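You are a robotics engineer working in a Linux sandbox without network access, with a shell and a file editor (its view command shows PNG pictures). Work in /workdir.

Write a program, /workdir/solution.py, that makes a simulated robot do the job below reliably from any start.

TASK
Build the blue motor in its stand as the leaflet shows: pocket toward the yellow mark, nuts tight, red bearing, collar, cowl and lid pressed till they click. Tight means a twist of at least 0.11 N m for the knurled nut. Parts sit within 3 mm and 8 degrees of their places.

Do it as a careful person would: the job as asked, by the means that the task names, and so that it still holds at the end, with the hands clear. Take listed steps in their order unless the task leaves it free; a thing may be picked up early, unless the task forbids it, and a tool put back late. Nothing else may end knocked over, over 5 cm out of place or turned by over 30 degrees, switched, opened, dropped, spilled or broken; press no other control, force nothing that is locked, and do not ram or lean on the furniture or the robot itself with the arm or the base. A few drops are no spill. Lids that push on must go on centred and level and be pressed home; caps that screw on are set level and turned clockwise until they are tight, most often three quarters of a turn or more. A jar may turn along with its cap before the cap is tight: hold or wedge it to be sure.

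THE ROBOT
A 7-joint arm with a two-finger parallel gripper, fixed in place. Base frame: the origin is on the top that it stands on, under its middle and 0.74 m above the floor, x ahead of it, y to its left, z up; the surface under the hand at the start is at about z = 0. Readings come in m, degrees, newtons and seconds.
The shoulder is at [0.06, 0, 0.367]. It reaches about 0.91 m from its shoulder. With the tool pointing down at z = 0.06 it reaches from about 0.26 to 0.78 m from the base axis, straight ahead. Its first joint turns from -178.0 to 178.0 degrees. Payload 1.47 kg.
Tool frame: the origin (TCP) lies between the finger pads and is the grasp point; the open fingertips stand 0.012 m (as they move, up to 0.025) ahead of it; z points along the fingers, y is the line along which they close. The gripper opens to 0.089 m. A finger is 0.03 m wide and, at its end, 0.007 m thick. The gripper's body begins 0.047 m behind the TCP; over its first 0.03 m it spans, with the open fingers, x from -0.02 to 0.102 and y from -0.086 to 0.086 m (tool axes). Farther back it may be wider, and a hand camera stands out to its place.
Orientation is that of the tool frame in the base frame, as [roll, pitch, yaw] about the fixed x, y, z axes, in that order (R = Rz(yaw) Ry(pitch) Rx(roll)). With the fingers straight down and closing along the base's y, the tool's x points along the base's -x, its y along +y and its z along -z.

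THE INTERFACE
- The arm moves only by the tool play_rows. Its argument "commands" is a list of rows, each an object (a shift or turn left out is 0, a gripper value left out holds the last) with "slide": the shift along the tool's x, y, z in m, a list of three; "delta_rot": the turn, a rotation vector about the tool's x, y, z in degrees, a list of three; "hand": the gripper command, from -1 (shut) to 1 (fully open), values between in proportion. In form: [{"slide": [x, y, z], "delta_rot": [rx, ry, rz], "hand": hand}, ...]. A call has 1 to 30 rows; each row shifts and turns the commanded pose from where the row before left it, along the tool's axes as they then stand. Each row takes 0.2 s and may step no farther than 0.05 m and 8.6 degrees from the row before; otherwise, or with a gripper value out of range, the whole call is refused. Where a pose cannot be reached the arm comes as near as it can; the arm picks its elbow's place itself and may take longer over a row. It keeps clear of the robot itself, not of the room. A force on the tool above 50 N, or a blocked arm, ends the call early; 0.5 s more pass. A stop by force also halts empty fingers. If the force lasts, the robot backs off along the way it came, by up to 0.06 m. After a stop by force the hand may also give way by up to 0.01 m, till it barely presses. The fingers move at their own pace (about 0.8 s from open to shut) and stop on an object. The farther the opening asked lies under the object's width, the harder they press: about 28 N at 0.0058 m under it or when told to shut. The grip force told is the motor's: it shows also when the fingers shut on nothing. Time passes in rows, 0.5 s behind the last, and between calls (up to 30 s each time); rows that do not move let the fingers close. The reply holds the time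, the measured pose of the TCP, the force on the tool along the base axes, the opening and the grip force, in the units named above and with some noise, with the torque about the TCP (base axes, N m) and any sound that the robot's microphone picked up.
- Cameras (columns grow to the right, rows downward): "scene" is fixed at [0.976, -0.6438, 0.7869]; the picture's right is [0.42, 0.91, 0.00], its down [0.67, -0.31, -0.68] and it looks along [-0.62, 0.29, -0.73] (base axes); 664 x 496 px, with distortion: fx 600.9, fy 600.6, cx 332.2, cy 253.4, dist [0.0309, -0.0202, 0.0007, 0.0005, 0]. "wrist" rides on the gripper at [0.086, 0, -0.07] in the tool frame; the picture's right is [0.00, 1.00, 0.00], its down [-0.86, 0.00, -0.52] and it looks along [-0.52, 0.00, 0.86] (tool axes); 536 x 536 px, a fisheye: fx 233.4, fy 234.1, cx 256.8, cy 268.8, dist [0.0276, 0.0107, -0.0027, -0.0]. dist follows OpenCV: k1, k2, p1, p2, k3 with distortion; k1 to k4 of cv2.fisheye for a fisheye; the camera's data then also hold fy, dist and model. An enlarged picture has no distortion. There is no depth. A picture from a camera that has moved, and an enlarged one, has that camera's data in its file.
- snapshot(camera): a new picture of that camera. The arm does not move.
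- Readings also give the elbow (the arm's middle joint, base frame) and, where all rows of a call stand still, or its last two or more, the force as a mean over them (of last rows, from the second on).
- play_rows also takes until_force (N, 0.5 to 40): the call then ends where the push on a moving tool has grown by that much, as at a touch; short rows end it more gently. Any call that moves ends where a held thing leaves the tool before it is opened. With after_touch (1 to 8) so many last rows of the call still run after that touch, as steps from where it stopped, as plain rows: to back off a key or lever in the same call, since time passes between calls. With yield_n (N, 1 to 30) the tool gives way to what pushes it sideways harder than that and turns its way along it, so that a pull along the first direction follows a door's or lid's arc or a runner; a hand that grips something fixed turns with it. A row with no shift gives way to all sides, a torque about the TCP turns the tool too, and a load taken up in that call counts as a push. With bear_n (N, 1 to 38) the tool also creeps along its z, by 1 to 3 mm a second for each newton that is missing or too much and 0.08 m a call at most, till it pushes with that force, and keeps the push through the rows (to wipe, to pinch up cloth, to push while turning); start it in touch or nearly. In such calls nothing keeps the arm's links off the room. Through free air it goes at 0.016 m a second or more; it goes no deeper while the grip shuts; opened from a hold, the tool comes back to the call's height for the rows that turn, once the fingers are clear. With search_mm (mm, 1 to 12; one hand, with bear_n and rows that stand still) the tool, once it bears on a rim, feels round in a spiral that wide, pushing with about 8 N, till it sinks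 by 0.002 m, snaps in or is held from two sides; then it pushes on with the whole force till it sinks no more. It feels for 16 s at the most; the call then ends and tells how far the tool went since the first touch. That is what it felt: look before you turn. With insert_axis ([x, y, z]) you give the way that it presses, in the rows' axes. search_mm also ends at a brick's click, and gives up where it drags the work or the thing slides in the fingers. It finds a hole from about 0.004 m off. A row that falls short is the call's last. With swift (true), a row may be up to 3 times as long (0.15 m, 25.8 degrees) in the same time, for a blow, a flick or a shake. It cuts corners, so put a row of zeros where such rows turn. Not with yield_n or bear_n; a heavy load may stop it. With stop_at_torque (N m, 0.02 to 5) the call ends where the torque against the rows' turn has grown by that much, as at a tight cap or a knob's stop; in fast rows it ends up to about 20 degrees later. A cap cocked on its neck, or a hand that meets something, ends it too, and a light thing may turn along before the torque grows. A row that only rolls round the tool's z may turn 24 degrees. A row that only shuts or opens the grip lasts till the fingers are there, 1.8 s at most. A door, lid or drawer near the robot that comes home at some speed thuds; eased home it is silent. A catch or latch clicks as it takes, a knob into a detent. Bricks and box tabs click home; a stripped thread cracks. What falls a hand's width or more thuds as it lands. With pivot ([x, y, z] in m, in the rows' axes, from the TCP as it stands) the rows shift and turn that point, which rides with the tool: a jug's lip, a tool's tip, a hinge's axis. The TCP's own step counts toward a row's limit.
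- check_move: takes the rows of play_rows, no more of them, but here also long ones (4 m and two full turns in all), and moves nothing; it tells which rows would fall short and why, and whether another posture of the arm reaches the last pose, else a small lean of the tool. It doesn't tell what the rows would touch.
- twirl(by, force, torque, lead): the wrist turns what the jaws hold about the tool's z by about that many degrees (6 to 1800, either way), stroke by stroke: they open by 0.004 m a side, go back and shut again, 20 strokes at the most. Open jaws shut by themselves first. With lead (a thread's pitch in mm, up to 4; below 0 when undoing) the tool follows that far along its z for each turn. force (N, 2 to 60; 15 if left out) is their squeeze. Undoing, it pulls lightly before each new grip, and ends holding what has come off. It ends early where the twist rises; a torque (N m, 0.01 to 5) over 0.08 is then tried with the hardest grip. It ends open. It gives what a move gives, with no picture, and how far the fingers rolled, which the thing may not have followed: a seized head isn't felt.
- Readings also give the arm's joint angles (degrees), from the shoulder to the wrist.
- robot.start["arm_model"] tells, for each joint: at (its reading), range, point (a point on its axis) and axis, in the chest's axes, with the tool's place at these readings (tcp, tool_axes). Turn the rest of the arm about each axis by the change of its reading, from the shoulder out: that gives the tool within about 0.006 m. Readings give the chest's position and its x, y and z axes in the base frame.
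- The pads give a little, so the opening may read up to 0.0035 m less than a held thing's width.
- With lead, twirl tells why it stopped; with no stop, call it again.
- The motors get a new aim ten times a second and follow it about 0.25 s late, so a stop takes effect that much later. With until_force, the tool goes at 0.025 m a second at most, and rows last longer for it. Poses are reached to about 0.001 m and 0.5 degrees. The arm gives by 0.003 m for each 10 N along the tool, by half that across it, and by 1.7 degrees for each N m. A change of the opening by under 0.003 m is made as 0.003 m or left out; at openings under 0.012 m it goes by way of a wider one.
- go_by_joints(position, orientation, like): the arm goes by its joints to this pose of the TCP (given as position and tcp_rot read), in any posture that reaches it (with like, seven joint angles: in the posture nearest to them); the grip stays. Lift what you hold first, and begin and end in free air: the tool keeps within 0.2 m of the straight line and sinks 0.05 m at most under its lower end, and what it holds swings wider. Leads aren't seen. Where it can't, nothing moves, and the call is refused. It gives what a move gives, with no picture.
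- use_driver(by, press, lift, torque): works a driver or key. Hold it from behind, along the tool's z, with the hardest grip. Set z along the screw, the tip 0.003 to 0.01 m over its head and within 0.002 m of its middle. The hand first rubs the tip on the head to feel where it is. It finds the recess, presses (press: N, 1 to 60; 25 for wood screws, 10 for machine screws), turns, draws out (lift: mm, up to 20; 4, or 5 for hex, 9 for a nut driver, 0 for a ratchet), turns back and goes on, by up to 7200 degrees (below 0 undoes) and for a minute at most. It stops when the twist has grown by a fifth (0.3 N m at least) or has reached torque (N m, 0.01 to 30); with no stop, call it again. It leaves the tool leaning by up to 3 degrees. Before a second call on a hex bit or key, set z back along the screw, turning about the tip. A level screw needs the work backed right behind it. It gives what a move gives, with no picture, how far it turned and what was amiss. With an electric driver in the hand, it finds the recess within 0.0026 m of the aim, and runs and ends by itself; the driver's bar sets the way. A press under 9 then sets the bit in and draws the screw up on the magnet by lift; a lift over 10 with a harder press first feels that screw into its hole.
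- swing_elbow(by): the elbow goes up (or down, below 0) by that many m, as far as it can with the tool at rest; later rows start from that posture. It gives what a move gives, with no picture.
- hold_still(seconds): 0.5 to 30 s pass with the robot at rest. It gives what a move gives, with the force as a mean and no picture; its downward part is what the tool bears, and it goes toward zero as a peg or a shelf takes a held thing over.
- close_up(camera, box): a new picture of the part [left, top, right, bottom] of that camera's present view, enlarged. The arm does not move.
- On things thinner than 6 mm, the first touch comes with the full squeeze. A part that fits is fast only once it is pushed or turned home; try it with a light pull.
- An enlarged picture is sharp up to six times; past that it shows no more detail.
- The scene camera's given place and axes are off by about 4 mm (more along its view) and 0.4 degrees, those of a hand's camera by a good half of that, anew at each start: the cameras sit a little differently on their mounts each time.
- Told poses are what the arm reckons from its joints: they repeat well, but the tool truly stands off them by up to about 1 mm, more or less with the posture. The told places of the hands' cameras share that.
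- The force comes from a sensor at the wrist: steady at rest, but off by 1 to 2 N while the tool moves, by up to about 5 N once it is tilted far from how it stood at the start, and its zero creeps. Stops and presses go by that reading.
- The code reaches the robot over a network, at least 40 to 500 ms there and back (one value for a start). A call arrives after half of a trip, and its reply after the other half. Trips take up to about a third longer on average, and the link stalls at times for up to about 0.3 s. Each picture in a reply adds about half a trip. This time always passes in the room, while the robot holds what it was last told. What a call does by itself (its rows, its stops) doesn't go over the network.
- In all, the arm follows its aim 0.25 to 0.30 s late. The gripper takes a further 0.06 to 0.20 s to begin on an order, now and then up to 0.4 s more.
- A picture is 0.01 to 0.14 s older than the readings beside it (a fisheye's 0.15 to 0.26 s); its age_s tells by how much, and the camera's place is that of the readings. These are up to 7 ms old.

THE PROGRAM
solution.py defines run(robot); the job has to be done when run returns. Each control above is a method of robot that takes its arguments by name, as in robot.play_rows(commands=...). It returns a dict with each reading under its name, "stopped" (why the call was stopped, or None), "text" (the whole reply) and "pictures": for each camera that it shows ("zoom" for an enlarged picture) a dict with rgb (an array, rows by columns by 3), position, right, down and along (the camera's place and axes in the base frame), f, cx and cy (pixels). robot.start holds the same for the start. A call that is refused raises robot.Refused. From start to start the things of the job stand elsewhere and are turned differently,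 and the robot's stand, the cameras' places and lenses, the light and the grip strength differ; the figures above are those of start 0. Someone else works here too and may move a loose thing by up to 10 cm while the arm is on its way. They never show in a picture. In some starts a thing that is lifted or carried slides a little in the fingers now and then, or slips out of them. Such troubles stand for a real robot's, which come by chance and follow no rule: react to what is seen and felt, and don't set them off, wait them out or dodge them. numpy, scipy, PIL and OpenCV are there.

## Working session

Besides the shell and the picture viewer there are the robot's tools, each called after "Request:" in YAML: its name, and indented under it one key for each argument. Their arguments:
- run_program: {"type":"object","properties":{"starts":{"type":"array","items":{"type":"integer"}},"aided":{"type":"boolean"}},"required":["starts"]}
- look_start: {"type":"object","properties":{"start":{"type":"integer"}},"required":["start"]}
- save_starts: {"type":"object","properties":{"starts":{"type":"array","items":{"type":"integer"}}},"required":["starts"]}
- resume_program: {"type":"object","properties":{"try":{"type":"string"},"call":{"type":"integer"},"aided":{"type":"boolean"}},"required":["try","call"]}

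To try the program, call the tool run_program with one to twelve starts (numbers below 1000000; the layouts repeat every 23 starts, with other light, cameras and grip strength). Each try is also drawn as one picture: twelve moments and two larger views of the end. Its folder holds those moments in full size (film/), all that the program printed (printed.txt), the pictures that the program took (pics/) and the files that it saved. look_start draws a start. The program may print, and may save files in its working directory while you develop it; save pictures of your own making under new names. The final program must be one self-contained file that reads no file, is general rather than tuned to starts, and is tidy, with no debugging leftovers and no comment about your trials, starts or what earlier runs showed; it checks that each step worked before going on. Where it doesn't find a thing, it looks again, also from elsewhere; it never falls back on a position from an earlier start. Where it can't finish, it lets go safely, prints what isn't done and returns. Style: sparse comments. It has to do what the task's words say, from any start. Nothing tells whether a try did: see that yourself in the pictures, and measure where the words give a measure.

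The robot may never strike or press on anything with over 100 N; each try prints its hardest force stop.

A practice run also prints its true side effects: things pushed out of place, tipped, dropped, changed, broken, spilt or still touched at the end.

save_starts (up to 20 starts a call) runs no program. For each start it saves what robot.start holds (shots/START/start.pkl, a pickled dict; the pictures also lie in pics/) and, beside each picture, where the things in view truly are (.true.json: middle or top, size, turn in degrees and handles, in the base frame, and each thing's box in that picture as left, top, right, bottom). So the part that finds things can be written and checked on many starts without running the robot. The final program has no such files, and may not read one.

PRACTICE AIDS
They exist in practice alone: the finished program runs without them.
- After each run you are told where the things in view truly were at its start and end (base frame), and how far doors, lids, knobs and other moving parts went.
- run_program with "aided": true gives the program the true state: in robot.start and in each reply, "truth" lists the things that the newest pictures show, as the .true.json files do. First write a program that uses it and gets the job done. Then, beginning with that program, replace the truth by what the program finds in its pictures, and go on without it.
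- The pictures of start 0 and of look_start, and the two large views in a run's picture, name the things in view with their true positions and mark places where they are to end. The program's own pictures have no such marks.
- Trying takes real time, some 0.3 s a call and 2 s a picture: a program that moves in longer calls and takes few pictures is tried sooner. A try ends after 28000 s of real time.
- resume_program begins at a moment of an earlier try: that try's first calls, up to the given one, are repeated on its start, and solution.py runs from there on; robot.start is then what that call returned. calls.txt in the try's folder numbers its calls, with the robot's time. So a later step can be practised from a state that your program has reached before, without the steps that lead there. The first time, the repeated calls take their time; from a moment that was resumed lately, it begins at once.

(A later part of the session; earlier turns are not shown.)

Request:
run_program:
  starts: [622,623,624,625,626,627,628,629,630,631,632,633]
  aided: true

```text
start 622: the program ran to its end; ended at 2321 s after 1128 calls; force stops 0; side effects: none; picture: runs/058_start622/film.png
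truly, at the start (base frame, m): drive end shield middle [0.248, 0.329, 0.04], turned -115.0 degrees; blue motor stator middle [0.382, -0.002, 0.025], turned -70.0 degrees; cage rotor middle [0.535, 0.299, 0.064], turned -135.0 degrees; bearing spacer middle [0.415, 0.51, 0.004], turned 18.0 degrees; green sealed bearing middle [0.586, 0.249, 0.004], turned 111.0 degrees; fan end shield middle [0.674, 0.287, 0.009], turned 154.0 degrees; cooling fan middle [0.639, 0.411, 0.006], turned 28.0 degrees; little yellow capacitor middle [0.299, 0.231, 0.022], turned -153.0 degrees; red sealed bearing middle [0.474, 0.079, 0.004], turned 107.0 degrees; knurled nut middle [0.399, 0.182, 0.007], turned -144.0 degrees; knurled nut middle [0.419, 0.132, 0.007], turned 115.0 degrees; knurled nut middle [0.553, 0.148, 0.007], turned 109.0 degrees; knurled nut middle [0.596, 0.374, 0.007], turned -155.0 degrees; fan collar middle [0.489, 0.197, 0.004], turned 4.0 degrees; blue fan cowl middle [0.749, 0.368, 0.018], turned 97.0 degrees; pocket lid middle [0.421, 0.394, 0.009], turned 56.0 degrees
truly, at the end (base frame, m): drive end shield middle [0.442, 0.265, 0.08], turned -135.0 degrees; blue motor stator middle [0.454, 0.253, 0.074], turned 44.0 degrees; fan end shield middle [0.442, 0.266, 0.105], turned 135.0 degrees; cooling fan middle [0.442, 0.265, 0.121], turned 37.0 degrees; knurled nut middle [0.443, 0.303, 0.114], turned -166.0 degrees; knurled nut middle [0.442, 0.228, 0.114], turned 120.0 degrees; knurled nut middle [0.405, 0.265, 0.114], turned 113.0 degrees; knurled nut middle [0.48, 0.265, 0.114], turned -150.0 degrees; blue fan cowl middle [0.442, 0.266, 0.125], turned 117.0 degrees; pocket lid middle [0.476, 0.23, 0.092], turned -36.0 degrees; rotor rest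 middle [0.513, 0.421, 0.024], turned 45.0 degrees; leaflet middle [0.191, 0.492, 0.133], turned 45.0 degrees
built 16 calls 1128 real 1714 cpu 96

start 623: the program ran to its end; ended at 1971 s after 973 calls; force stops 0; side effects: none; picture: runs/058_start623/film.png
truly, at the start (base frame, m): drive end shield middle [0.271, -0.004, 0.04], turned -160.0 degrees; blue motor stator middle [0.427, 0.263, 0.025], turned -92.0 degrees; cage rotor middle [0.541, -0.052, 0.064], turned 136.0 degrees; bearing spacer middle [0.552, 0.05, 0.004], turned -159.0 degrees; green sealed bearing middle [0.795, 0.095, 0.004], turned 133.0 degrees; fan end shield middle [0.875, 0.134, 0.009], turned -105.0 degrees; cooling fan middle [0.809, -0.026, 0.006], turned 105.0 degrees; little yellow capacitor middle [0.429, 0.144, 0.022], turned 42.0 degrees; red sealed bearing middle [0.624, 0.238, 0.004], turned 63.0 degrees; knurled nut middle [0.272, 0.204, 0.007], turned -53.0 degrees; knurled nut middle [0.35, -0.049, 0.007], turned 79.0 degrees; knurled nut middle [0.712, -0.06, 0.007], turned -102.0 degrees; knurled nut middle [0.461, 0.024, 0.007], turned 55.0 degrees; fan collar middle [0.789, 0.051, 0.004], turned 69.0 degrees; blue fan cowl middle [0.655, 0.021, 0.018], turned 153.0 degrees; pocket lid middle [0.292, 0.137, 0.009], turned -21.0 degrees
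truly, at the end (base frame, m): drive end shield middle [0.55, 0.125, 0.08], turned -90.0 degrees; blue motor stator middle [0.55, 0.109, 0.074], turned 0.0 degrees; fan end shield middle [0.551, 0.125, 0.105], turned -90.0 degrees; cooling fan middle [0.55, 0.125, 0.121], turned 112.0 degrees; knurled nut middle [0.577, 0.098, 0.114], turned -126.0 degrees; knurled nut middle [0.524, 0.152, 0.114], turned 59.0 degrees; knurled nut middle [0.524, 0.099, 0.114], turned -109.0 degrees; knurled nut middle [0.577, 0.151, 0.114], turned 12.0 degrees; blue fan cowl middle [0.551, 0.125, 0.125], turned 152.0 degrees; pocket lid middle [0.55, 0.076, 0.092], turned -146.0 degrees; rotor rest middle [0.71, 0.185, 0.024], turned 0.0 degrees; leaflet middle [0.546, 0.433, 0.133], turned -7.0 degrees
built 16 calls 973 real 1415 cpu 98

start 624: the program ran to its end; ended at 342 s after 281 calls; force stops 0; side effects: none; picture: runs/058_start624/film.png
truly, at the start (base frame, m): drive end shield middle [-0.007, -0.348, 0.04], turned -79.0 degrees; blue motor stator middle [0.091, -0.186, 0.025], turned 123.0 degrees; cage rotor middle [0.373, -0.363, 0.064], turned -163.0 degrees; bearing spacer middle [0.209, -0.302, 0.004], turned 49.0 degrees; green sealed bearing middle [0.228, -0.341, 0.004], turned 50.0 degrees; fan end shield middle [0.209, -0.636, 0.009], turned -132.0 degrees; cooling fan middle [0.238, -0.543, 0.006], turned 37.0 degrees; little yellow capacitor middle [0.168, -0.233, 0.022], turned 5.0 degrees; red sealed bearing middle [0.135, -0.556, 0.004], turned 114.0 degrees; knurled nut middle [0.019, -0.527, 0.007], turned -86.0 degrees; knurled nut middle [0.103, -0.514, 0.007], turned -41.0 degrees; knurled nut middle [0.452,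 -0.7, 0.007], turned 25.0 degrees; knurled nut middle [0.104, -0.596, 0.007], turned -151.0 degrees; fan collar middle [0.268, -0.323, 0.004], turned 144.0 degrees; blue fan cowl middle [0.408, -0.595, 0.018], turned 55.0 degrees; pocket lid middle [0.244, -0.255, 0.009], turned 65.0 degrees
truly, at the end (base frame, m): drive end shield middle [0.178, -0.408, 0.084], turned -43.0 degrees; blue motor stator middle [0.091, -0.186, 0.025], turned 123.0 degrees; cage rotor middle [0.373, -0.363, 0.064], turned -163.0 degrees; bearing spacer middle [0.209, -0.302, 0.004], turned 49.0 degrees; green sealed bearing middle [0.116, -0.279, 0.004], turned 35.0 degrees; fan end shield middle [0.209, -0.636, 0.009], turned -132.0 degrees; cooling fan middle [0.238, -0.543, 0.006], turned 37.0 degrees; little yellow capacitor middle [0.168, -0.233, 0.022], turned 5.0 degrees; red sealed bearing middle [0.135, -0.556, 0.004], turned 114.0 degrees; knurled nut middle [0.019, -0.527, 0.007], turned -86.0 degrees; knurled nut middle [0.103, -0.514, 0.007], turned -41.0 degrees; knurled nut middle [0.452, -0.7, 0.007], turned 25.0 degrees; knurled nut middle [0.104, -0.596, 0.007], turned -151.0 degrees; fan collar middle [0.268, -0.323, 0.004], turned 144.0 degrees; blue fan cowl middle [0.408, -0.595, 0.018], turned 55.0 degrees; pocket lid middle [0.244, -0.255, 0.009], turned 65.0 degrees
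Stopped: the drive end shield was not found. Not done: drive end shield, red bearing, stator, rotor, spacer, green bearing, fan end shield, knurled nut, fan, collar, cowl, capacitor, lid
built 0 calls 281 real 435 cpu 80

start 625: the program ran to its end; ended at 2298 s after 905 calls; force stops 0; side effects: none; picture: runs/058_start625/film.png
truly, at the start (base frame, m): drive end shield middle [0.422, 0.187, 0.04], turned 160.0 degrees; blue motor stator middle [0.183, 0.248, 0.025], turned 51.0 degrees; cage rotor middle [0.734, 0.526, 0.064], turned -83.0 degrees; bearing spacer middle [0.54, 0.534, 0.004], turned 85.0 degrees; green sealed bearing middle [0.269, 0.254, 0.004], turned -140.0 degrees; fan end shield middle [0.644, 0.469, 0.009], turned 179.0 degrees; cooling fan middle [0.314, 0.498, 0.006], turned 146.0 degrees; little yellow capacitor middle [0.278, 0.385, 0.022], turned 82.0 degrees; red sealed bearing middle [0.547, 0.248, 0.004], turned 107.0 degrees; knurled nut middle [0.205, 0.452, 0.007], turned 121.0 degrees; knurled nut middle [0.383, 0.081, 0.007], turned -142.0 degrees; knurled nut middle [0.497, 0.228, 0.007], turned 65.0 degrees; knurled nut middle [0.307, 0.224, 0.007], turned -168.0 degrees; fan collar middle [0.599, 0.577, 0.004], turned -119.0 degrees; blue fan cowl middle [0.471, 0.389, 0.018], turned 69.0 degrees; pocket lid middle [0.472, 0.281, 0.009], turned -168.0 degrees
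truly, at the end (base frame, m): drive end shield middle [0.372, 0.336, 0.08], turned -135.0 degrees; blue motor stator middle [0.383, 0.324, 0.074], turned 46.0 degrees; fan end shield middle [0.371, 0.336, 0.105], turned -136.0 degrees; cooling fan middle [0.371, 0.336, 0.121], turned 128.0 degrees; little yellow capacitor middle [0.45, 0.221, 0.011], turned 21.0 degrees; knurled nut middle [0.334, 0.336, 0.114], turned 56.0 degrees; knurled nut middle [0.409, 0.336, 0.114], turned -138.0 degrees; knurled nut middle [0.371, 0.298, 0.114], turned 68.0 degrees; knurled nut middle [0.372, 0.373, 0.114], turned 152.0 degrees; blue fan cowl middle [0.371, 0.336, 0.125], turned 71.0 degrees; pocket lid middle [0.406, 0.301, 0.092], turned 133.0 degrees; rotor rest middle [0.442, 0.491, 0.024], turned 45.0 degrees; leaflet middle [0.13, 0.572, 0.133], turned 49.0 degrees
built 16 calls 905 real 1441 cpu 54

start 626: the program ran to its end; ended at 2203 s after 1072 calls; force stops 0; side effects: none; picture: runs/058_start626/film.png
truly, at the start (base frame, m): drive end shield middle [0.369, -0.338, 0.04], turned -38.0 degrees; blue motor stator middle [0.234, -0.317, 0.025], turned 85.0 degrees; cage rotor middle [0.339, -0.152, 0.064], turned -6.0 degrees; bearing spacer middle [0.597, -0.277, 0.004], turned -138.0 degrees; green sealed bearing middle [0.769, -0.179, 0.004], turned 89.0 degrees; fan end shield middle [0.722, -0.373, 0.009], turned 177.0 degrees; cooling fan middle [0.661, -0.269, 0.006], turned -165.0 degrees; little yellow capacitor middle [0.327, -0.255, 0.022], turned 59.0 degrees; red sealed bearing middle [0.56, -0.075, 0.004], turned 79.0 degrees; knurled nut middle [0.076, -0.316, 0.007], turned 156.0 degrees; knurled nut middle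 [0.228, -0.163, 0.007], turned 155.0 degrees; knurled nut middle [0.514, -0.349, 0.007], turned -121.0 degrees; knurled nut middle [0.243, -0.427, 0.007], turned -40.0 degrees; fan collar middle [0.372, -0.222, 0.004], turned -26.0 degrees; blue fan cowl middle [0.839, -0.244, 0.018], turned 27.0 degrees; pocket lid middle [0.529, -0.128, 0.009], turned 115.0 degrees
truly, at the end (base frame, m): drive end shield middle [0.451, -0.226, 0.08], turned 0.0 degrees; blue motor stator middle [0.451, -0.242, 0.074], turned 0.0 degrees; fan end shield middle [0.451, -0.225, 0.105], turned 180.0 degrees; cooling fan middle [0.451, -0.225, 0.121], turned -141.0 degrees; knurled nut middle [0.477, -0.252, 0.114], turned -159.0 degrees; knurled nut middle [0.424, -0.252, 0.114], turned -179.0 degrees; knurled nut middle [0.477, -0.199, 0.114], turned -127.0 degrees; knurled nut middle [0.424, -0.199, 0.114], turned -4.0 degrees; blue fan cowl middle [0.451, -0.225, 0.125], turned 44.0 degrees; pocket lid middle [0.45, -0.275, 0.092], turned -7.0 degrees; rotor rest middle [0.61, -0.165, 0.024], turned 0.0 degrees; leaflet middle [0.544, 0.077, 0.133], turned 1.0 degrees
built 16 calls 1072 real 1713 cpu 112

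start 627: the program ran to its end; ended at 1626 s after 933 calls; force stops 0; side effects: motor nut1 on the floor; motor nut2 on the floor; motor nut3 on the floor; picture: runs/058_start627/film.png
truly, at the start (base frame, m): drive end shield middle [0.3, 0.063, 0.04], turned -145.0 degrees; blue motor stator middle [0.178, 0.053, 0.025], turned 42.0 degrees; cage rotor middle [0.197, 0.151, 0.064], turned -139.0 degrees; bearing spacer middle [0.286, 0.228, 0.004], turned -64.0 degrees; green sealed bearing middle [0.456, 0.128, 0.004], turned 6.0 degrees; fan end shield middle [0.595, 0.362, 0.009], turned -134.0 degrees; cooling fan middle [0.698, 0.424, 0.006], turned 107.0 degrees; little yellow capacitor middle [0.531, 0.423, 0.022], turned 87.0 degrees; red sealed bearing middle [0.257, 0.002, 0.004], turned 58.0 degrees; knurled nut middle [0.23, 0.094, 0.007], turned 23.0 degrees; knurled nut middle [0.283, -0.056, 0.007], turned 95.0 degrees; knurled nut middle [0.369, 0.032, 0.007], turned -48.0 degrees; knurled nut middle [0.301, 0.296, 0.007], turned -27.0 degrees; fan collar middle [0.507, 0.175, 0.004], turned 164.0 degrees; blue fan cowl middle [0.588, 0.51, 0.018], turned -49.0 degrees; pocket lid middle [0.382, -0.045, 0.009], turned -62.0 degrees
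truly, at the end (base frame, m): drive end shield middle [0.371, 0.195, 0.08], turned -135.0 degrees; blue motor stator middle [0.383, 0.183, 0.074], turned 47.0 degrees; cage rotor middle [0.371, 0.195, 0.074], turned -145.0 degrees; fan end shield middle [0.37, 0.195, 0.108], turned -135.0 degrees; cooling fan middle [0.698, 0.424, 0.006], turned 107.0 degrees; little yellow capacitor middle [0.531, 0.423, 0.022], turned 87.0 degrees; knurled nut middle [0.522, 0.035, -0.732], turned -154.0 degrees; knurled nut middle [0.371, 0.232, 0.114], turned -104.0 degrees; fan collar middle [0.507, 0.175, 0.004], turned 164.0 degrees; blue fan cowl middle [0.588, 0.51, 0.018], turned -49.0 degrees; pocket lid middle [0.382, -0.045, 0.009], turned -62.0 degrees; leaflet middle [0.212, 0.46, 0.133], turned 40.0 degrees; rotor rest middle [0.442, 0.35, 0.024], turned 45.0 degrees
Stopped: row 2 steps farther than a row can; nothing moved. Not done: knurled nut, fan, collar, cowl, capacitor, lid
built 8 calls 933 real 1141 cpu 156

start 628: the program ran to its end; ended at 2168 s after 1142 calls; force stops 0; side effects: none; picture: runs/058_start628/film.png
truly, at the start (base frame, m): drive end shield middle [0.366, -0.022, 0.04], turned 180.0 degrees; blue motor stator middle [0.24, -0.113, 0.025], turned 3.0 degrees; cage rotor middle [0.512, -0.1, 0.07], turned -5.0 degrees; bearing spacer middle [0.67, -0.194, 0.004], turned -133.0 degrees; green sealed bearing middle [0.852, -0.127, 0.004], turned -45.0 degrees; fan end shield middle [0.778, -0.055, 0.009], turned 66.0 degrees; cooling fan middle [0.467, 0.028, 0.006], turned -178.0 degrees; little yellow capacitor middle [0.51, -0.249, 0.022], turned 120.0 degrees; red sealed bearing middle [0.356, -0.163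, 0.004], turned -142.0 degrees; knurled nut middle [0.279, -0.009, 0.007], turned -28.0 degrees; knurled nut middle [0.561, -0.259, 0.007], turned -129.0 degrees; knurled nut middle [0.388, -0.315, 0.007], turned -15.0 degrees; knurled nut middle [0.432, -0.199, 0.007], turned -94.0 degrees; fan collar middle [0.718, -0.32, 0.004], turned -22.0 degrees; blue fan cowl middle [0.637, -0.266, 0.018], turned -157.0 degrees; pocket lid middle [0.371, -0.233, 0.009], turned -76.0 degrees
truly, at the end (base frame, m): drive end shield middle [0.451, -0.125, 0.08], turned -180.0 degrees; blue motor stator middle [0.451, -0.142, 0.074], turned 0.0 degrees; fan end shield middle [0.451, -0.125, 0.105], turned 90.0 degrees; cooling fan middle [0.451, -0.125, 0.121], turned 178.0 degrees; knurled nut middle [0.477, -0.152, 0.114], turned -58.0 degrees; knurled nut middle [0.424, -0.152, 0.114], turned -120.0 degrees; knurled nut middle [0.424, -0.099, 0.114], turned 0.0 degrees; knurled nut middle [0.477, -0.099, 0.114], turned -86.0 degrees; blue fan cowl middle [0.451, -0.125, 0.125], turned -133.0 degrees; pocket lid middle [0.451, -0.174, 0.092], turned -129.0 degrees; rotor rest middle [0.61, -0.065, 0.024], turned 0.0 degrees; leaflet middle [0.39, 0.213, 0.133], turned 0.0 degrees
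built 16 calls 1142 real 1652 cpu 115

start 629: the program ran to its end; ended at 278 s after 237 calls; force stops 0; side effects: none; picture: runs/058_start629/film.png
truly, at the start (base frame, m): drive end shield middle [0.396, 0.126, 0.04], turned 43.0 degrees; blue motor stator middle [0.198, 0.176, 0.025], turned 68.0 degrees; cage rotor middle [0.401, 0.499, 0.064], turned 63.0 degrees; bearing spacer middle [0.67, 0.298, 0.004], turned -70.0 degrees; green sealed bearing middle [0.599, 0.426, 0.004], turned -166.0 degrees; fan end shield middle [0.474, 0.197, 0.009], turned -23.0 degrees; cooling fan middle [0.542, 0.376, 0.006], turned -177.0 degrees; little yellow capacitor middle [0.208, 0.304, 0.022], turned 92.0 degrees; red sealed bearing middle [0.278, 0.043, 0.004], turned -148.0 degrees; knurled nut middle [0.354, 0.228, 0.007], turned 41.0 degrees; knurled nut middle [0.609, 0.236, 0.007], turned -26.0 degrees; knurled nut middle [0.516, 0.125, 0.007], turned -120.0 degrees; knurled nut middle [0.279, 0.426, 0.007], turned -46.0 degrees; fan collar middle [0.355, 0.388, 0.004], turned -142.0 degrees; blue fan cowl middle [0.741, 0.41, 0.018], turned 131.0 degrees; pocket lid middle [0.283, 0.303, 0.009], turned 71.0 degrees
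truly, at the end (base frame, m): drive end shield middle [0.353, 0.22, 0.031], turned -130.0 degrees; blue motor stator middle [0.198, 0.176, 0.025], turned 68.0 degrees; cage rotor middle [0.401, 0.499, 0.064], turned 63.0 degrees; bearing spacer middle [0.67, 0.298, 0.004], turned -70.0 degrees; green sealed bearing middle [0.599, 0.426, 0.004], turned -166.0 degrees; fan end shield middle [0.474, 0.197, 0.009], turned -23.0 degrees; cooling fan middle [0.542, 0.376, 0.006], turned -177.0 degrees; little yellow capacitor middle [0.208, 0.304, 0.022], turned 92.0 degrees; red sealed bearing middle [0.278, 0.043, 0.004], turned -148.0 degrees; knurled nut middle [0.354, 0.228, 0.007], turned 41.0 degrees; knurled nut middle [0.609, 0.236, 0.007], turned -26.0 degrees; knurled nut middle [0.516, 0.125, 0.007], turned -120.0 degrees; knurled nut middle [0.279, 0.426, 0.007], turned -46.0 degrees; fan collar middle [0.355, 0.388, 0.004], turned -142.0 degrees; blue fan cowl middle [0.741, 0.41, 0.018], turned 131.0 degrees; pocket lid middle [0.283, 0.303, 0.009], turned 71.0 degrees
Stopped: the drive end shield was not found. Not done: drive end shield, red bearing, stator, rotor, spacer, green bearing, fan end shield, knurled nut, fan, collar, cowl, capacitor, lid
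built 0 calls 237 real 423 cpu 78

start 630: the program ran to its end; ended at 3119 s after 1510 calls; force stops 0; side effects: motor collar on the floor; picture: runs/058_start630/film.png
truly, at the start (base frame, m): drive end shield middle [0.209, -0.246, 0.04], turned 144.0 degrees; blue motor stator middle [0.38, -0.263, 0.025], turned -180.0 degrees; cage rotor middle [0.471, -0.282, 0.064], turned 0.0 degrees; bearing spacer middle [0.637, -0.255, 0.004], turned -103.0 degrees; green sealed bearing middle [0.456, -0.209, 0.004], turned 103.0 degrees; fan end shield middle [0.766, -0.27, 0.009], turned 53.0 degrees; cooling fan middle [0.825, -0.042, 0.006], turned 162.0 degrees; little yellow capacitor middle [0.311, -0.146, 0.022], turned 3.0 degrees; red sealed bearing middle [0.49, 0.025, 0.004], turned -6.0 degrees; knurled nut middle [0.347, 0.06, 0.007], turned 54.0 degrees; knurled nut middle [0.495, -0.214, 0.007], turned 86.0 degrees; knurled nut middle [0.398, -0.106, 0.007], turned -119.0 degrees; knurled nut middle [0.606, -0.308, 0.007], turned 160.0 degrees; fan collar middle [0.548, -0.28, 0.004], turned -3.0 degrees; blue fan cowl middle [0.631, -0.183, 0.018], turned 176.0 degrees; pocket lid middle [0.399, 0.003, 0.009], turned 43.0 degrees
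truly, at the end (base frame, m): drive end shield middle [0.5, -0.125, 0.08], turned 179.0 degrees; blue motor stator middle [0.499, -0.141, 0.074], turned -2.0 degrees; cage rotor middle [0.5, -0.125, 0.074], turned 34.0 degrees; fan end shield middle [0.5, -0.125, 0.105], turned 179.0 degrees; cooling fan middle [0.5, -0.125, 0.121], turned -170.0 degrees; little yellow capacitor middle [0.305, -0.141, 0.022], turned 4.0 degrees; knurled nut middle [0.526, -0.152, 0.114], turned 10.0 degrees; knurled nut middle [0.527, -0.099, 0.114], turned 70.0 degrees; knurled nut middle [0.473, -0.151, 0.114], turned -89.0 degrees; knurled nut middle [0.474, -0.098, 0.114], turned 157.0 degrees; blue fan cowl middle [0.636, -0.185, 0.018], turned 178.0 degrees; pocket lid middle [0.396, 0.009, 0.009], turned 44.0 degrees; leaflet middle [0.519, 0.194, 0.133], turned -1.0 degrees
Stopped: the collar could not be picked up. Not done: collar, cowl, capacitor, lid
built 12 calls 1510 real 2126 cpu 275

start 631: the program ran to its end; ended at 2125 s after 990 calls; force stops 0; side effects: none; picture: runs/058_start631/film.png
truly, at the start (base frame, m): drive end shield middle [0.244, -0.387, 0.04], turned 150.0 degrees; blue motor stator middle [0.127, -0.331, 0.025], turned -87.0 degrees; cage rotor middle [0.426, -0.212, 0.064], turned -37.0 degrees; bearing spacer middle [0.405, -0.508, 0.004], turned 40.0 degrees; green sealed bearing middle [0.434, -0.474, 0.004], turned 70.0 degrees; fan end shield middle [0.658, -0.528, 0.009], turned 62.0 degrees; cooling fan middle [0.543, -0.607, 0.006], turned -75.0 degrees; little yellow capacitor middle [0.403, -0.404, 0.022], turned 146.0 degrees; red sealed bearing middle [0.343, -0.175, 0.004], turned 92.0 degrees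; knurled nut middle [0.295, -0.154, 0.007], turned -138.0 degrees; knurled nut middle [0.397, -0.256, 0.007], turned 45.0 degrees; knurled nut middle [0.193, -0.264, 0.007], turned -47.0 degrees; knurled nut middle [0.286, -0.455, 0.007], turned -57.0 degrees; fan collar middle [0.579, -0.408, 0.004], turned 63.0 degrees; blue fan cowl middle [0.321, -0.52, 0.018], turned 80.0 degrees; pocket lid middle [0.232, -0.286, 0.009], turned 153.0 degrees
truly, at the end (base frame, m): drive end shield middle [0.337, -0.3, 0.08], turned 135.0 degrees; blue motor stator middle [0.326, -0.313, 0.074], turned -42.0 degrees; cage rotor middle [0.336, -0.3, 0.074], turned -42.0 degrees; green sealed bearing middle [0.336, -0.3, 0.102], turned 89.0 degrees; fan end shield middle [0.338, -0.3, 0.115], turned -133.0 degrees; cooling fan middle [0.543, -0.607, 0.006], turned -75.0 degrees; little yellow capacitor middle [0.403, -0.404, 0.022], turned 146.0 degrees; knurled nut middle [0.516, -0.226, 0.007], turned 28.0 degrees; knurled nut middle [0.537, -0.269, 0.007], turned 53.0 degrees; knurled nut middle [0.379, -0.347, 0.014], turned -46.0 degrees; knurled nut middle [0.374, -0.301, 0.117], turned -123.0 degrees; fan collar middle [0.579, -0.408, 0.004], turned 63.0 degrees; blue fan cowl middle [0.321, -0.52, 0.018], turned 80.0 degrees; pocket lid middle [0.241, -0.226, 0.009], turned 161.0 degrees; rotor rest middle [0.492, -0.371, 0.024], turned -45.0 degrees; leaflet middle [0.616, -0.108, 0.133], turned -45.0 degrees
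Stopped: a nut is not tight. Not done: knurled nut, fan, collar, cowl, capacitor, lid
built 8 calls 990 real 1725 cpu 123

start 632: the program ran to its end; ended at 2318 s after 1185 calls; force stops 0; side effects: none; picture: runs/058_start632/film.png
truly, at the start (base frame, m): drive end shield middle [0.232, -0.117, 0.04], turned 49.0 degrees; blue motor stator middle [0.464, 0.093, 0.025], turned 126.0 degrees; cage rotor middle [0.587, -0.096, 0.064], turned -2.0 degrees; bearing spacer middle [0.349, 0.122, 0.004], turned 53.0 degrees; green sealed bearing middle [0.685, -0.108, 0.004], turned 19.0 degrees; fan end shield middle [0.762, -0.026, 0.009], turned 87.0 degrees; cooling fan middle [0.757, -0.136, 0.006], turned -31.0 degrees; little yellow capacitor middle [0.506, -0.053, 0.022], turned -62.0 degrees; red sealed bearing middle [0.467, -0.126, 0.004], turned -143.0 degrees; knurled nut middle [0.431, -0.044, 0.007], turned 37.0 degrees; knurled nut middle [0.639, -0.004, 0.007], turned -69.0 degrees; knurled nut middle [0.317, -0.038, 0.007], turned -175.0 degrees; knurled nut middle [0.64, 0.159, 0.007], turned 130.0 degrees; fan collar middle [0.383, -0.126, 0.004], turned -169.0 degrees; blue fan cowl middle [0.895, -0.098, 0.018], turned 104.0 degrees; pocket lid middle [0.275, 0.097, 0.009], turned -14.0 degrees
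truly, at the end (base frame, m): drive end shield middle [0.55, 0.025, 0.08], turned 89.0 degrees; blue motor stator middle [0.55, 0.009, 0.074], turned -2.0 degrees; fan end shield middle [0.55, 0.026, 0.105], turned 88.0 degrees; cooling fan middle [0.55, 0.025, 0.121], turned -31.0 degrees; little yellow capacitor middle [0.562, -0.114, 0.011], turned -25.0 degrees; knurled nut middle [0.523, -0.001, 0.114], turned 38.0 degrees; knurled nut middle [0.577, 0.051, 0.114], turned -124.0 degrees; knurled nut middle [0.576, -0.002, 0.114], turned 107.0 degrees; knurled nut middle [0.524, 0.052, 0.114], turned 80.0 degrees; blue fan cowl middle [0.55, 0.026, 0.125], turned 108.0 degrees; pocket lid middle [0.549, -0.024, 0.092], turned -132.0 degrees; rotor rest middle [0.71, 0.085, 0.024], turned 0.0 degrees; leaflet middle [0.659, 0.33, 0.133], turned -5.0 degrees
built 16 calls 1185 real 1682 cpu 96

start 633: the program ran to its end; ended at 2401 s after 973 calls; force stops 0; side effects: none; picture: runs/058_start633/film.png
truly, at the start (base frame, m): drive end shield middle [0.335, 0.336, 0.04], turned 43.0 degrees; blue motor stator middle [0.227, 0.241, 0.025], turned -38.0 degrees; cage rotor middle [0.437, 0.685, 0.064], turned 29.0 degrees; bearing spacer middle [0.471, 0.49, 0.004], turned 1.0 degrees; green sealed bearing middle [0.236, 0.6, 0.004], turned -132.0 degrees; fan end shield middle [0.415, 0.376, 0.009], turned -52.0 degrees; cooling fan middle [0.602, 0.531, 0.006], turned -44.0 degrees; little yellow capacitor middle [0.031, 0.434, 0.022], turned 10.0 degrees; red sealed bearing middle [0.392, 0.537, 0.004], turned 11.0 degrees; knurled nut middle [0.178, 0.505, 0.007], turned -173.0 degrees; knurled nut middle [0.57, 0.485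, 0.007], turned 62.0 degrees; knurled nut middle [0.19, 0.319, 0.007], turned 35.0 degrees; knurled nut middle [0.242, 0.39, 0.007], turned 160.0 degrees; fan collar middle [0.461, 0.339, 0.004], turned 142.0 degrees; blue fan cowl middle [0.532, 0.58, 0.018], turned 146.0 degrees; pocket lid middle [0.176, 0.372, 0.009], turned 101.0 degrees
truly, at the end (base frame, m): drive end shield middle [0.301, 0.478, 0.08], turned 45.0 degrees; blue motor stator middle [0.312, 0.467, 0.074], turned 45.0 degrees; fan end shield middle [0.301, 0.479, 0.105], turned 45.0 degrees; cooling fan middle [0.301, 0.478, 0.121], turned -43.0 degrees; knurled nut middle [0.3, 0.44, 0.114], turned 119.0 degrees; knurled nut middle [0.338, 0.478, 0.114], turned 38.0 degrees; knurled nut middle [0.263, 0.478, 0.114], turned -19.0 degrees; knurled nut middle [0.301, 0.515, 0.114], turned 100.0 degrees; blue fan cowl middle [0.301, 0.479, 0.125], turned 130.0 degrees; pocket lid middle [0.335, 0.444, 0.092], turned -17.0 degrees; rotor rest middle [0.371, 0.633, 0.024], turned 45.0 degrees; leaflet middle [-0.011, 0.611, 0.133], turned 48.0 degrees
built 16 calls 973 real 1572 cpu 70
```

```bash
cd /workdir && wc -l src/*.py && cat src/j_job.py
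```

```text
   62 src/a_head.py
  108 src/b_view.py
   87 src/c_edges.py
  163 src/d_arm.py
  186 src/e_parts.py
   92 src/f_eye.py
  163 src/g_grasp.py
  123 src/h_find.py
  459 src/i_bench.py
  292 src/j_job.py
 1735 total
@dataclass
class Seat:
    """Heights (mm) of a part's foot where it meets its place and where it rests, and the push that gets it there.

    The fingertips can go no lower than floor. A part that clicks is then pressed, with the fingers gap apart,
    till they stand at the height home.
    """
    entry: float
    rest: float
    push: float = 5
    presses: tuple = ()
    home: float = 0.0
    gap: float = 0.0
    floor: float = 0.0


FIRM = (15, 20, 25, 30, 34, 38)
SEATS = {
    DRIVE: Seat(49, 40, 8),
    RED_BEARING: Seat(52, 44, presses=FIRM, home=52.3, floor=53),
    STATOR: Seat(53, 49, 8),
    ROTOR: Seat(54, 10, 8),
    SPACER: Seat(138, 90, floor=93.6),
    GREEN_BEARING: Seat(138, 97),
    SHIELD: Seat(124, 96, 8),
    NUT: Seat(119, 111.7, 4),
    FAN: Seat(138, 114.7),
    COLLAR: Seat(138, 127, presses=FIRM, home=135.1, gap=0.0085),
    COWL: Seat(130, 107, presses=FIRM, home=142.8),
    CAPACITOR: Seat(80, 53),
    LID: Seat(97, 83, presses=(8, 11, 14, 17, 20), home=101.1),
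}
OUTBOARD = (POCKET, CAPACITOR, LID)
NUT_TOP, NUT_PITCH, NUT_TORQUE = 0.121, 0.8, 0.15


class Job(Bench):
    def __init__(self, robot):
        super().__init__(robot)
        self.done = []

    def build(self):
        self.persist(self.find_stand)
        self.frame = Part(DRIVE, self.stand, self.yaw)
        self.persist(self.survey)
        self.persist(self.clear_stand)
        for kind in KINDS:
            for _ in range(self.wanted(kind) + 2):
                if self.wanted(kind):
                    self.persist(self.put_in, kind)
                    self.persist(self.finish, self.built[-1])
            if self.wanted(kind):
                raise Trouble(f"the {kind.name} does not stay in its place")
            self.done.append(kind)

    def persist(self, step, *args):
        trouble = None
        for _ in range(7):
            try:
                self.start_over(trouble)
                return step(*args)
            except (Slipped, Blocked) as new:
                trouble = new
        raise trouble

    def place_of(self, kind):
        if kind is NUT:
            x, y = corners(ROD * MM)[(0, 2, 1, 3)[sum(part.kind is NUT for part in self.built)]]
            p = self.frame.p + turn("z", self.frame.yaw) @ [x, y, 0]
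        elif kind in OUTBOARD:
            p = self.pocket
        else:
            p = self.shaft if kind in (SPACER, GREEN_BEARING, FAN, COLLAR) else self.frame.p
        return at_height(p, SEATS[kind].rest * MM)

    def square_heading(self, offset=0.0):
        az = azimuth(self.stand)
        return az + wrap(self.frame.yaw - offset - az, 90)

    def heading_for(self, kind):
        if kind in OUTBOARD:
            outward = wrap(self.yaw - 90 - azimuth(self.stand))
            return azimuth(self.stand) + (outward if abs(outward) < 110 else wrap(outward, 180))
        if kind is STATOR:
            return self.yaw - self.held.yaw
        return self.square_heading(self.held.yaw if kind.period else 0.0)

    def put_in(self, kind):
        """Gets a part into its place, where it may also have dropped from the fingers."""
        if kind is CAPACITOR:
            self.straighten()
        try:
            heading = self.bring(kind)
            self.insert(self.place_of(kind), heading, SEATS[kind])
        except Slipped:
            if self.held.kind is not kind or apart(self.foot, self.place_of(kind)) > 0.006:
                raise
            self.free_hand()
        self.built.append(Part(kind, self.place_of(kind), self.frame.yaw))

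    def finish(self, part):
        """Lets go of a part in its place, makes it fast and checks it. One that is not there counts as loose again."""
        kind = part.kind
        if kind is NUT:
            self.screw_down(part)
            return
        if self.held:
            self.let_go()
        if SEATS[kind].presses:
            self.press(part)
        if self.inspect(part) is None:
            self.fallen.add(kind)
            self.built.remove(part)
        elif kind in (STATOR, SHIELD):
            self.straighten()

    def bring(self, kind):
        """Holds a part over its place. One that has slid in the fingers is put down and gripped anew."""
        for regrips_left in (2, 1, 0):
            self.take(kind)
            self.arm.clicked, heading = False, self.heading_for(kind)
            first, sure = self.in_hand()
            self.carry(self.holding_at(at_height(self.place_of(kind), self.hover()), heading))
            self.arm.raise_elbow()
            last, still = self.in_hand()
            if np.linalg.norm(last - first) < 2 * MM and still > 0.6 * sure:
                self.held.foot += np.clip(last, -1.5 * MM, 1.5 * MM) * [0.5, 1, 0] * (still > 0.3)
                break
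            if regrips_left:
                self.fallen.add(kind)
                self.set_down(slack=0.035)
        return heading

    def hover(self):
        return max([0.05] + [part.p[2] + part.kind.height for part in self.built]) + 0.015

    def in_hand(self):
        """How far off its place in the tool frame the camera sees the held part, and how well."""
        arm, held = self.arm, self.held
        arm.rest()
        part = Part(held.kind, self.foot, arm.pose.heading + held.yaw)
        view = self.eye.look(part.edges, 0.008)
        seen = fit_place([view], best_place(view, part, 6 * MM, 0.75 * MM))
        return (seen.p - part.p) @ arm.axes, seen.sure

    def insert(self, place, heading, seat):
        """Lowers the held part into its place, feeling for it where it stops short."""
        arm, kind = self.arm, self.held.kind
        lowest = max(seat.rest * MM, seat.floor * MM - kind.tips)
        for _ in range(3):
            self.align(self.holding_at(at_height(place, self.foot[2]), heading))
            over = self.holding_at(at_height(place, (seat.entry + 3) * MM), heading)
            if arm.move(over, step=0.005, until_force=8):
                self.align(over)
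            arm.bear(seat.push, 2 + (self.foot[2] - lowest) / 0.014, yield_n=3)
            if self.foot[2] > lowest + 0.003:
                arm.bear(8, 1, search_mm=3)
                arm.bear(seat.push, 1 + max(0.0, self.foot[2] - lowest) / 0.014, yield_n=3)
            if self.foot[2] < lowest + 0.003:
                return
            self.go(arm.pose.at(over.p[2] + 0.005), step=0.005)
        raise Blocked(f"the {kind.name} does not go into its place")

    def touch(self, place, heading, height, gap=0.0):
        """Sets the fingertips down lightly on what stands at this place."""
        arm = self.arm
        over = Pose(at_height(place, height + 0.007 + tip_reach(gap)), heading)
        self.go(arm.pose.at(max(TRAVEL, arm.p[2])))
        arm.grip(gap)
        self.travel(over.shifted(0.015 * UP))
        self.align(over.shifted(0.015 * UP))
        if arm.move(over, step=0.004, until_force=4):
            self.align(over)
        arm.bear(4, 2.4, yield_n=3)

    def press(self, part):
        arm, seat = self.arm, SEATS[part.kind]
        for attempt in range(4):
            heading = self.heading_for(part.kind)
            if attempt % 2 and part.kind is COLLAR:
                heading -= np.copysign(90, wrap(heading - azimuth(self.stand)))
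            self.touch(part.p, heading, seat.home * MM + 0.002, seat.gap)
            for force in seat.presses:
                if not arm.clicked and arm.tips[2] / MM > seat.home - 3:
                    arm.bear(force, 2.4, yield_n=8)
            height = arm.tips[2] / MM - seat.home
            arm.bear(3, 1.6, yield_n=8)
            self.go(arm.pose.shifted(0.01 * UP), step=0.005)
            if height < (2.5 if arm.clicked else 0.3):
                return
            arm.clicked, part = False, self.inspect(part) or part
        raise Trouble(f"the {part.kind.name} does not click home")

    def straighten(self):
        """Turns the stator in its seat, by shutting the fingers on its pocket, till that faces the mark."""
        outward = -toward(self.yaw + 90)
        place = at_height(self.frame.p + POCKET_OUT * MM * outward, SEATS[STATOR].rest * MM)
        for tries_left in (2, 1, 0):
            seen = self.inspect(Part(POCKET, at_height(self.pocket, place[2])))
            if seen is None:
                raise Trouble("the pocket is not to be seen")
            off = abs((seen.p - place) @ toward(self.yaw))
            if off < (2 if tries_left else 5) * MM:
                return
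            pose = grasp_pose(place + 0.005 * outward, POCKET.width, POCKET.tips, self.heading_for(POCKET), 0, 0)
            self.travel(pose.at(TRAVEL))
            self.arm.grip(POCKET.width + 2 * off + 0.008)
            if tries_left and self.arm.move(pose, step=0.005, until_force=8):
                self.arm.grip(0)
                self.arm.grip(POCKET.width + 0.008)
                self.pocket = place
        raise Trouble("the pocket does not face the mark")

    def straddle(self, nut, tips):
        """Brings the open fingers round a nut on its rod, to where they end at the height tips (mm) when shut."""
        arm = self.arm
        arm.grip(NUT.width + 0.009)
        if apart(arm.p, nut.p) > 0.005:
            self.travel(Pose(at_height(nut.p, TRAVEL), self.square_heading()))
        pose = Pose(at_height(nut.p, tips * MM + tip_reach(NUT.width)), arm.pose.heading)
        arm.move(pose, step=0.004, until_force=8)
        self.align(pose.at(arm.p[2]))

    def screw_down(self, nut):
        """Twirls a nut till it stops twice at the torque, and feels that it has come all the way down."""
        arm = self.arm
        self.held, arm.holding = None, 0.0
        for _ in range(3):
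            self.straddle(nut, 118)
            arm.grip(0)
            there, stops = arm.opening > 0.7 * NUT.width, 0
            for tips in (118.5, 117.5, *[115.5] * 5):
                if there and stops < 2:
                    self.straddle(nut, tips)
                    rolled = arm.twirl(by=1800, lead=NUT_PITCH, torque=NUT_TORQUE, force=15)["fingers rolled"]
                    twist = re.search(r"([\d.]+) N m", arm.stopped)
                    tight = "rose to the torque" in arm.stopped or twist and float(twist[1]) > 0.125
                    stops = 0 if not tight else stops + 1 if abs(rolled) < 45 else 1
            arm.grip(NUT.width + 0.009)
            self.go(arm.pose.shifted(0.015 * UP), step=0.005)
            self.go(arm.pose.at(TRAVEL))
            arm.unwind()
            if not there:
                self.fallen.add(NUT)
                self.built.remove(nut)
                return
            self.touch(nut.p, self.square_heading(), NUT_TOP)
            height = arm.tips[2] - NUT_TOP
            self.go(arm.pose.shifted(0.01 * UP), step=0.005)
            if height < 0.0018 and stops == 2:
                return
        raise Trouble("a nut is not tight")

    def locate(self, kind, place, back):
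        """Where a part sits near this place, and the view of it from above."""
        part = Part(kind, place, self.yaw if kind is STATOR else self.frame.yaw)
        heading = self.heading_for(kind) if kind in OUTBOARD else self.square_heading()
        self.travel(self.eye.above(place - back * toward(heading), heading, TRAVEL))
        view = self.look_at(part, 0.008)
        return fit_place([view], best_place(view, part, 4 * MM, 0.75 * MM, range(-12, 13, 3))), view

    def inspect(self, fitted):
        """The part as it sits in its place, or None. The next ones' places are taken from it."""
        kind = fitted.kind
        for back in (0.0, 0.02, -0.015):
            part, view = self.locate(kind, fitted.p, back)
            if part.sure > 0.3:
                break
        else:
            return None
        if kind in (DRIVE, SHIELD):
            self.frame = part
        elif kind is RED_BEARING:
            self.frame.p = part.p
        elif kind is STATOR:
            self.pocket = part.p - POCKET_OUT * MM * toward(part.yaw + 90)
        elif kind in OUTBOARD:
            self.pocket = part.p
        if kind in (ROTOR, SPACER, SHIELD, FAN):
            tip = fit_place([view], best_place(view, Part(SHAFT_TIP, at_height(part.p, 0)), 2 * MM, 0.25 * MM))
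            self.shaft = tip.p if tip.sure > 0.6 else part.p
        return part


def run(robot):
    job = Job(robot)
    try:
        job.build()
    except Exception as trouble:
        print(f"Stopped: {trouble}. Not done:", ", ".join(kind.name for kind in KINDS if kind not in job.done))
    with suppress(Trouble, robot.Refused):
        job.withdraw()
```

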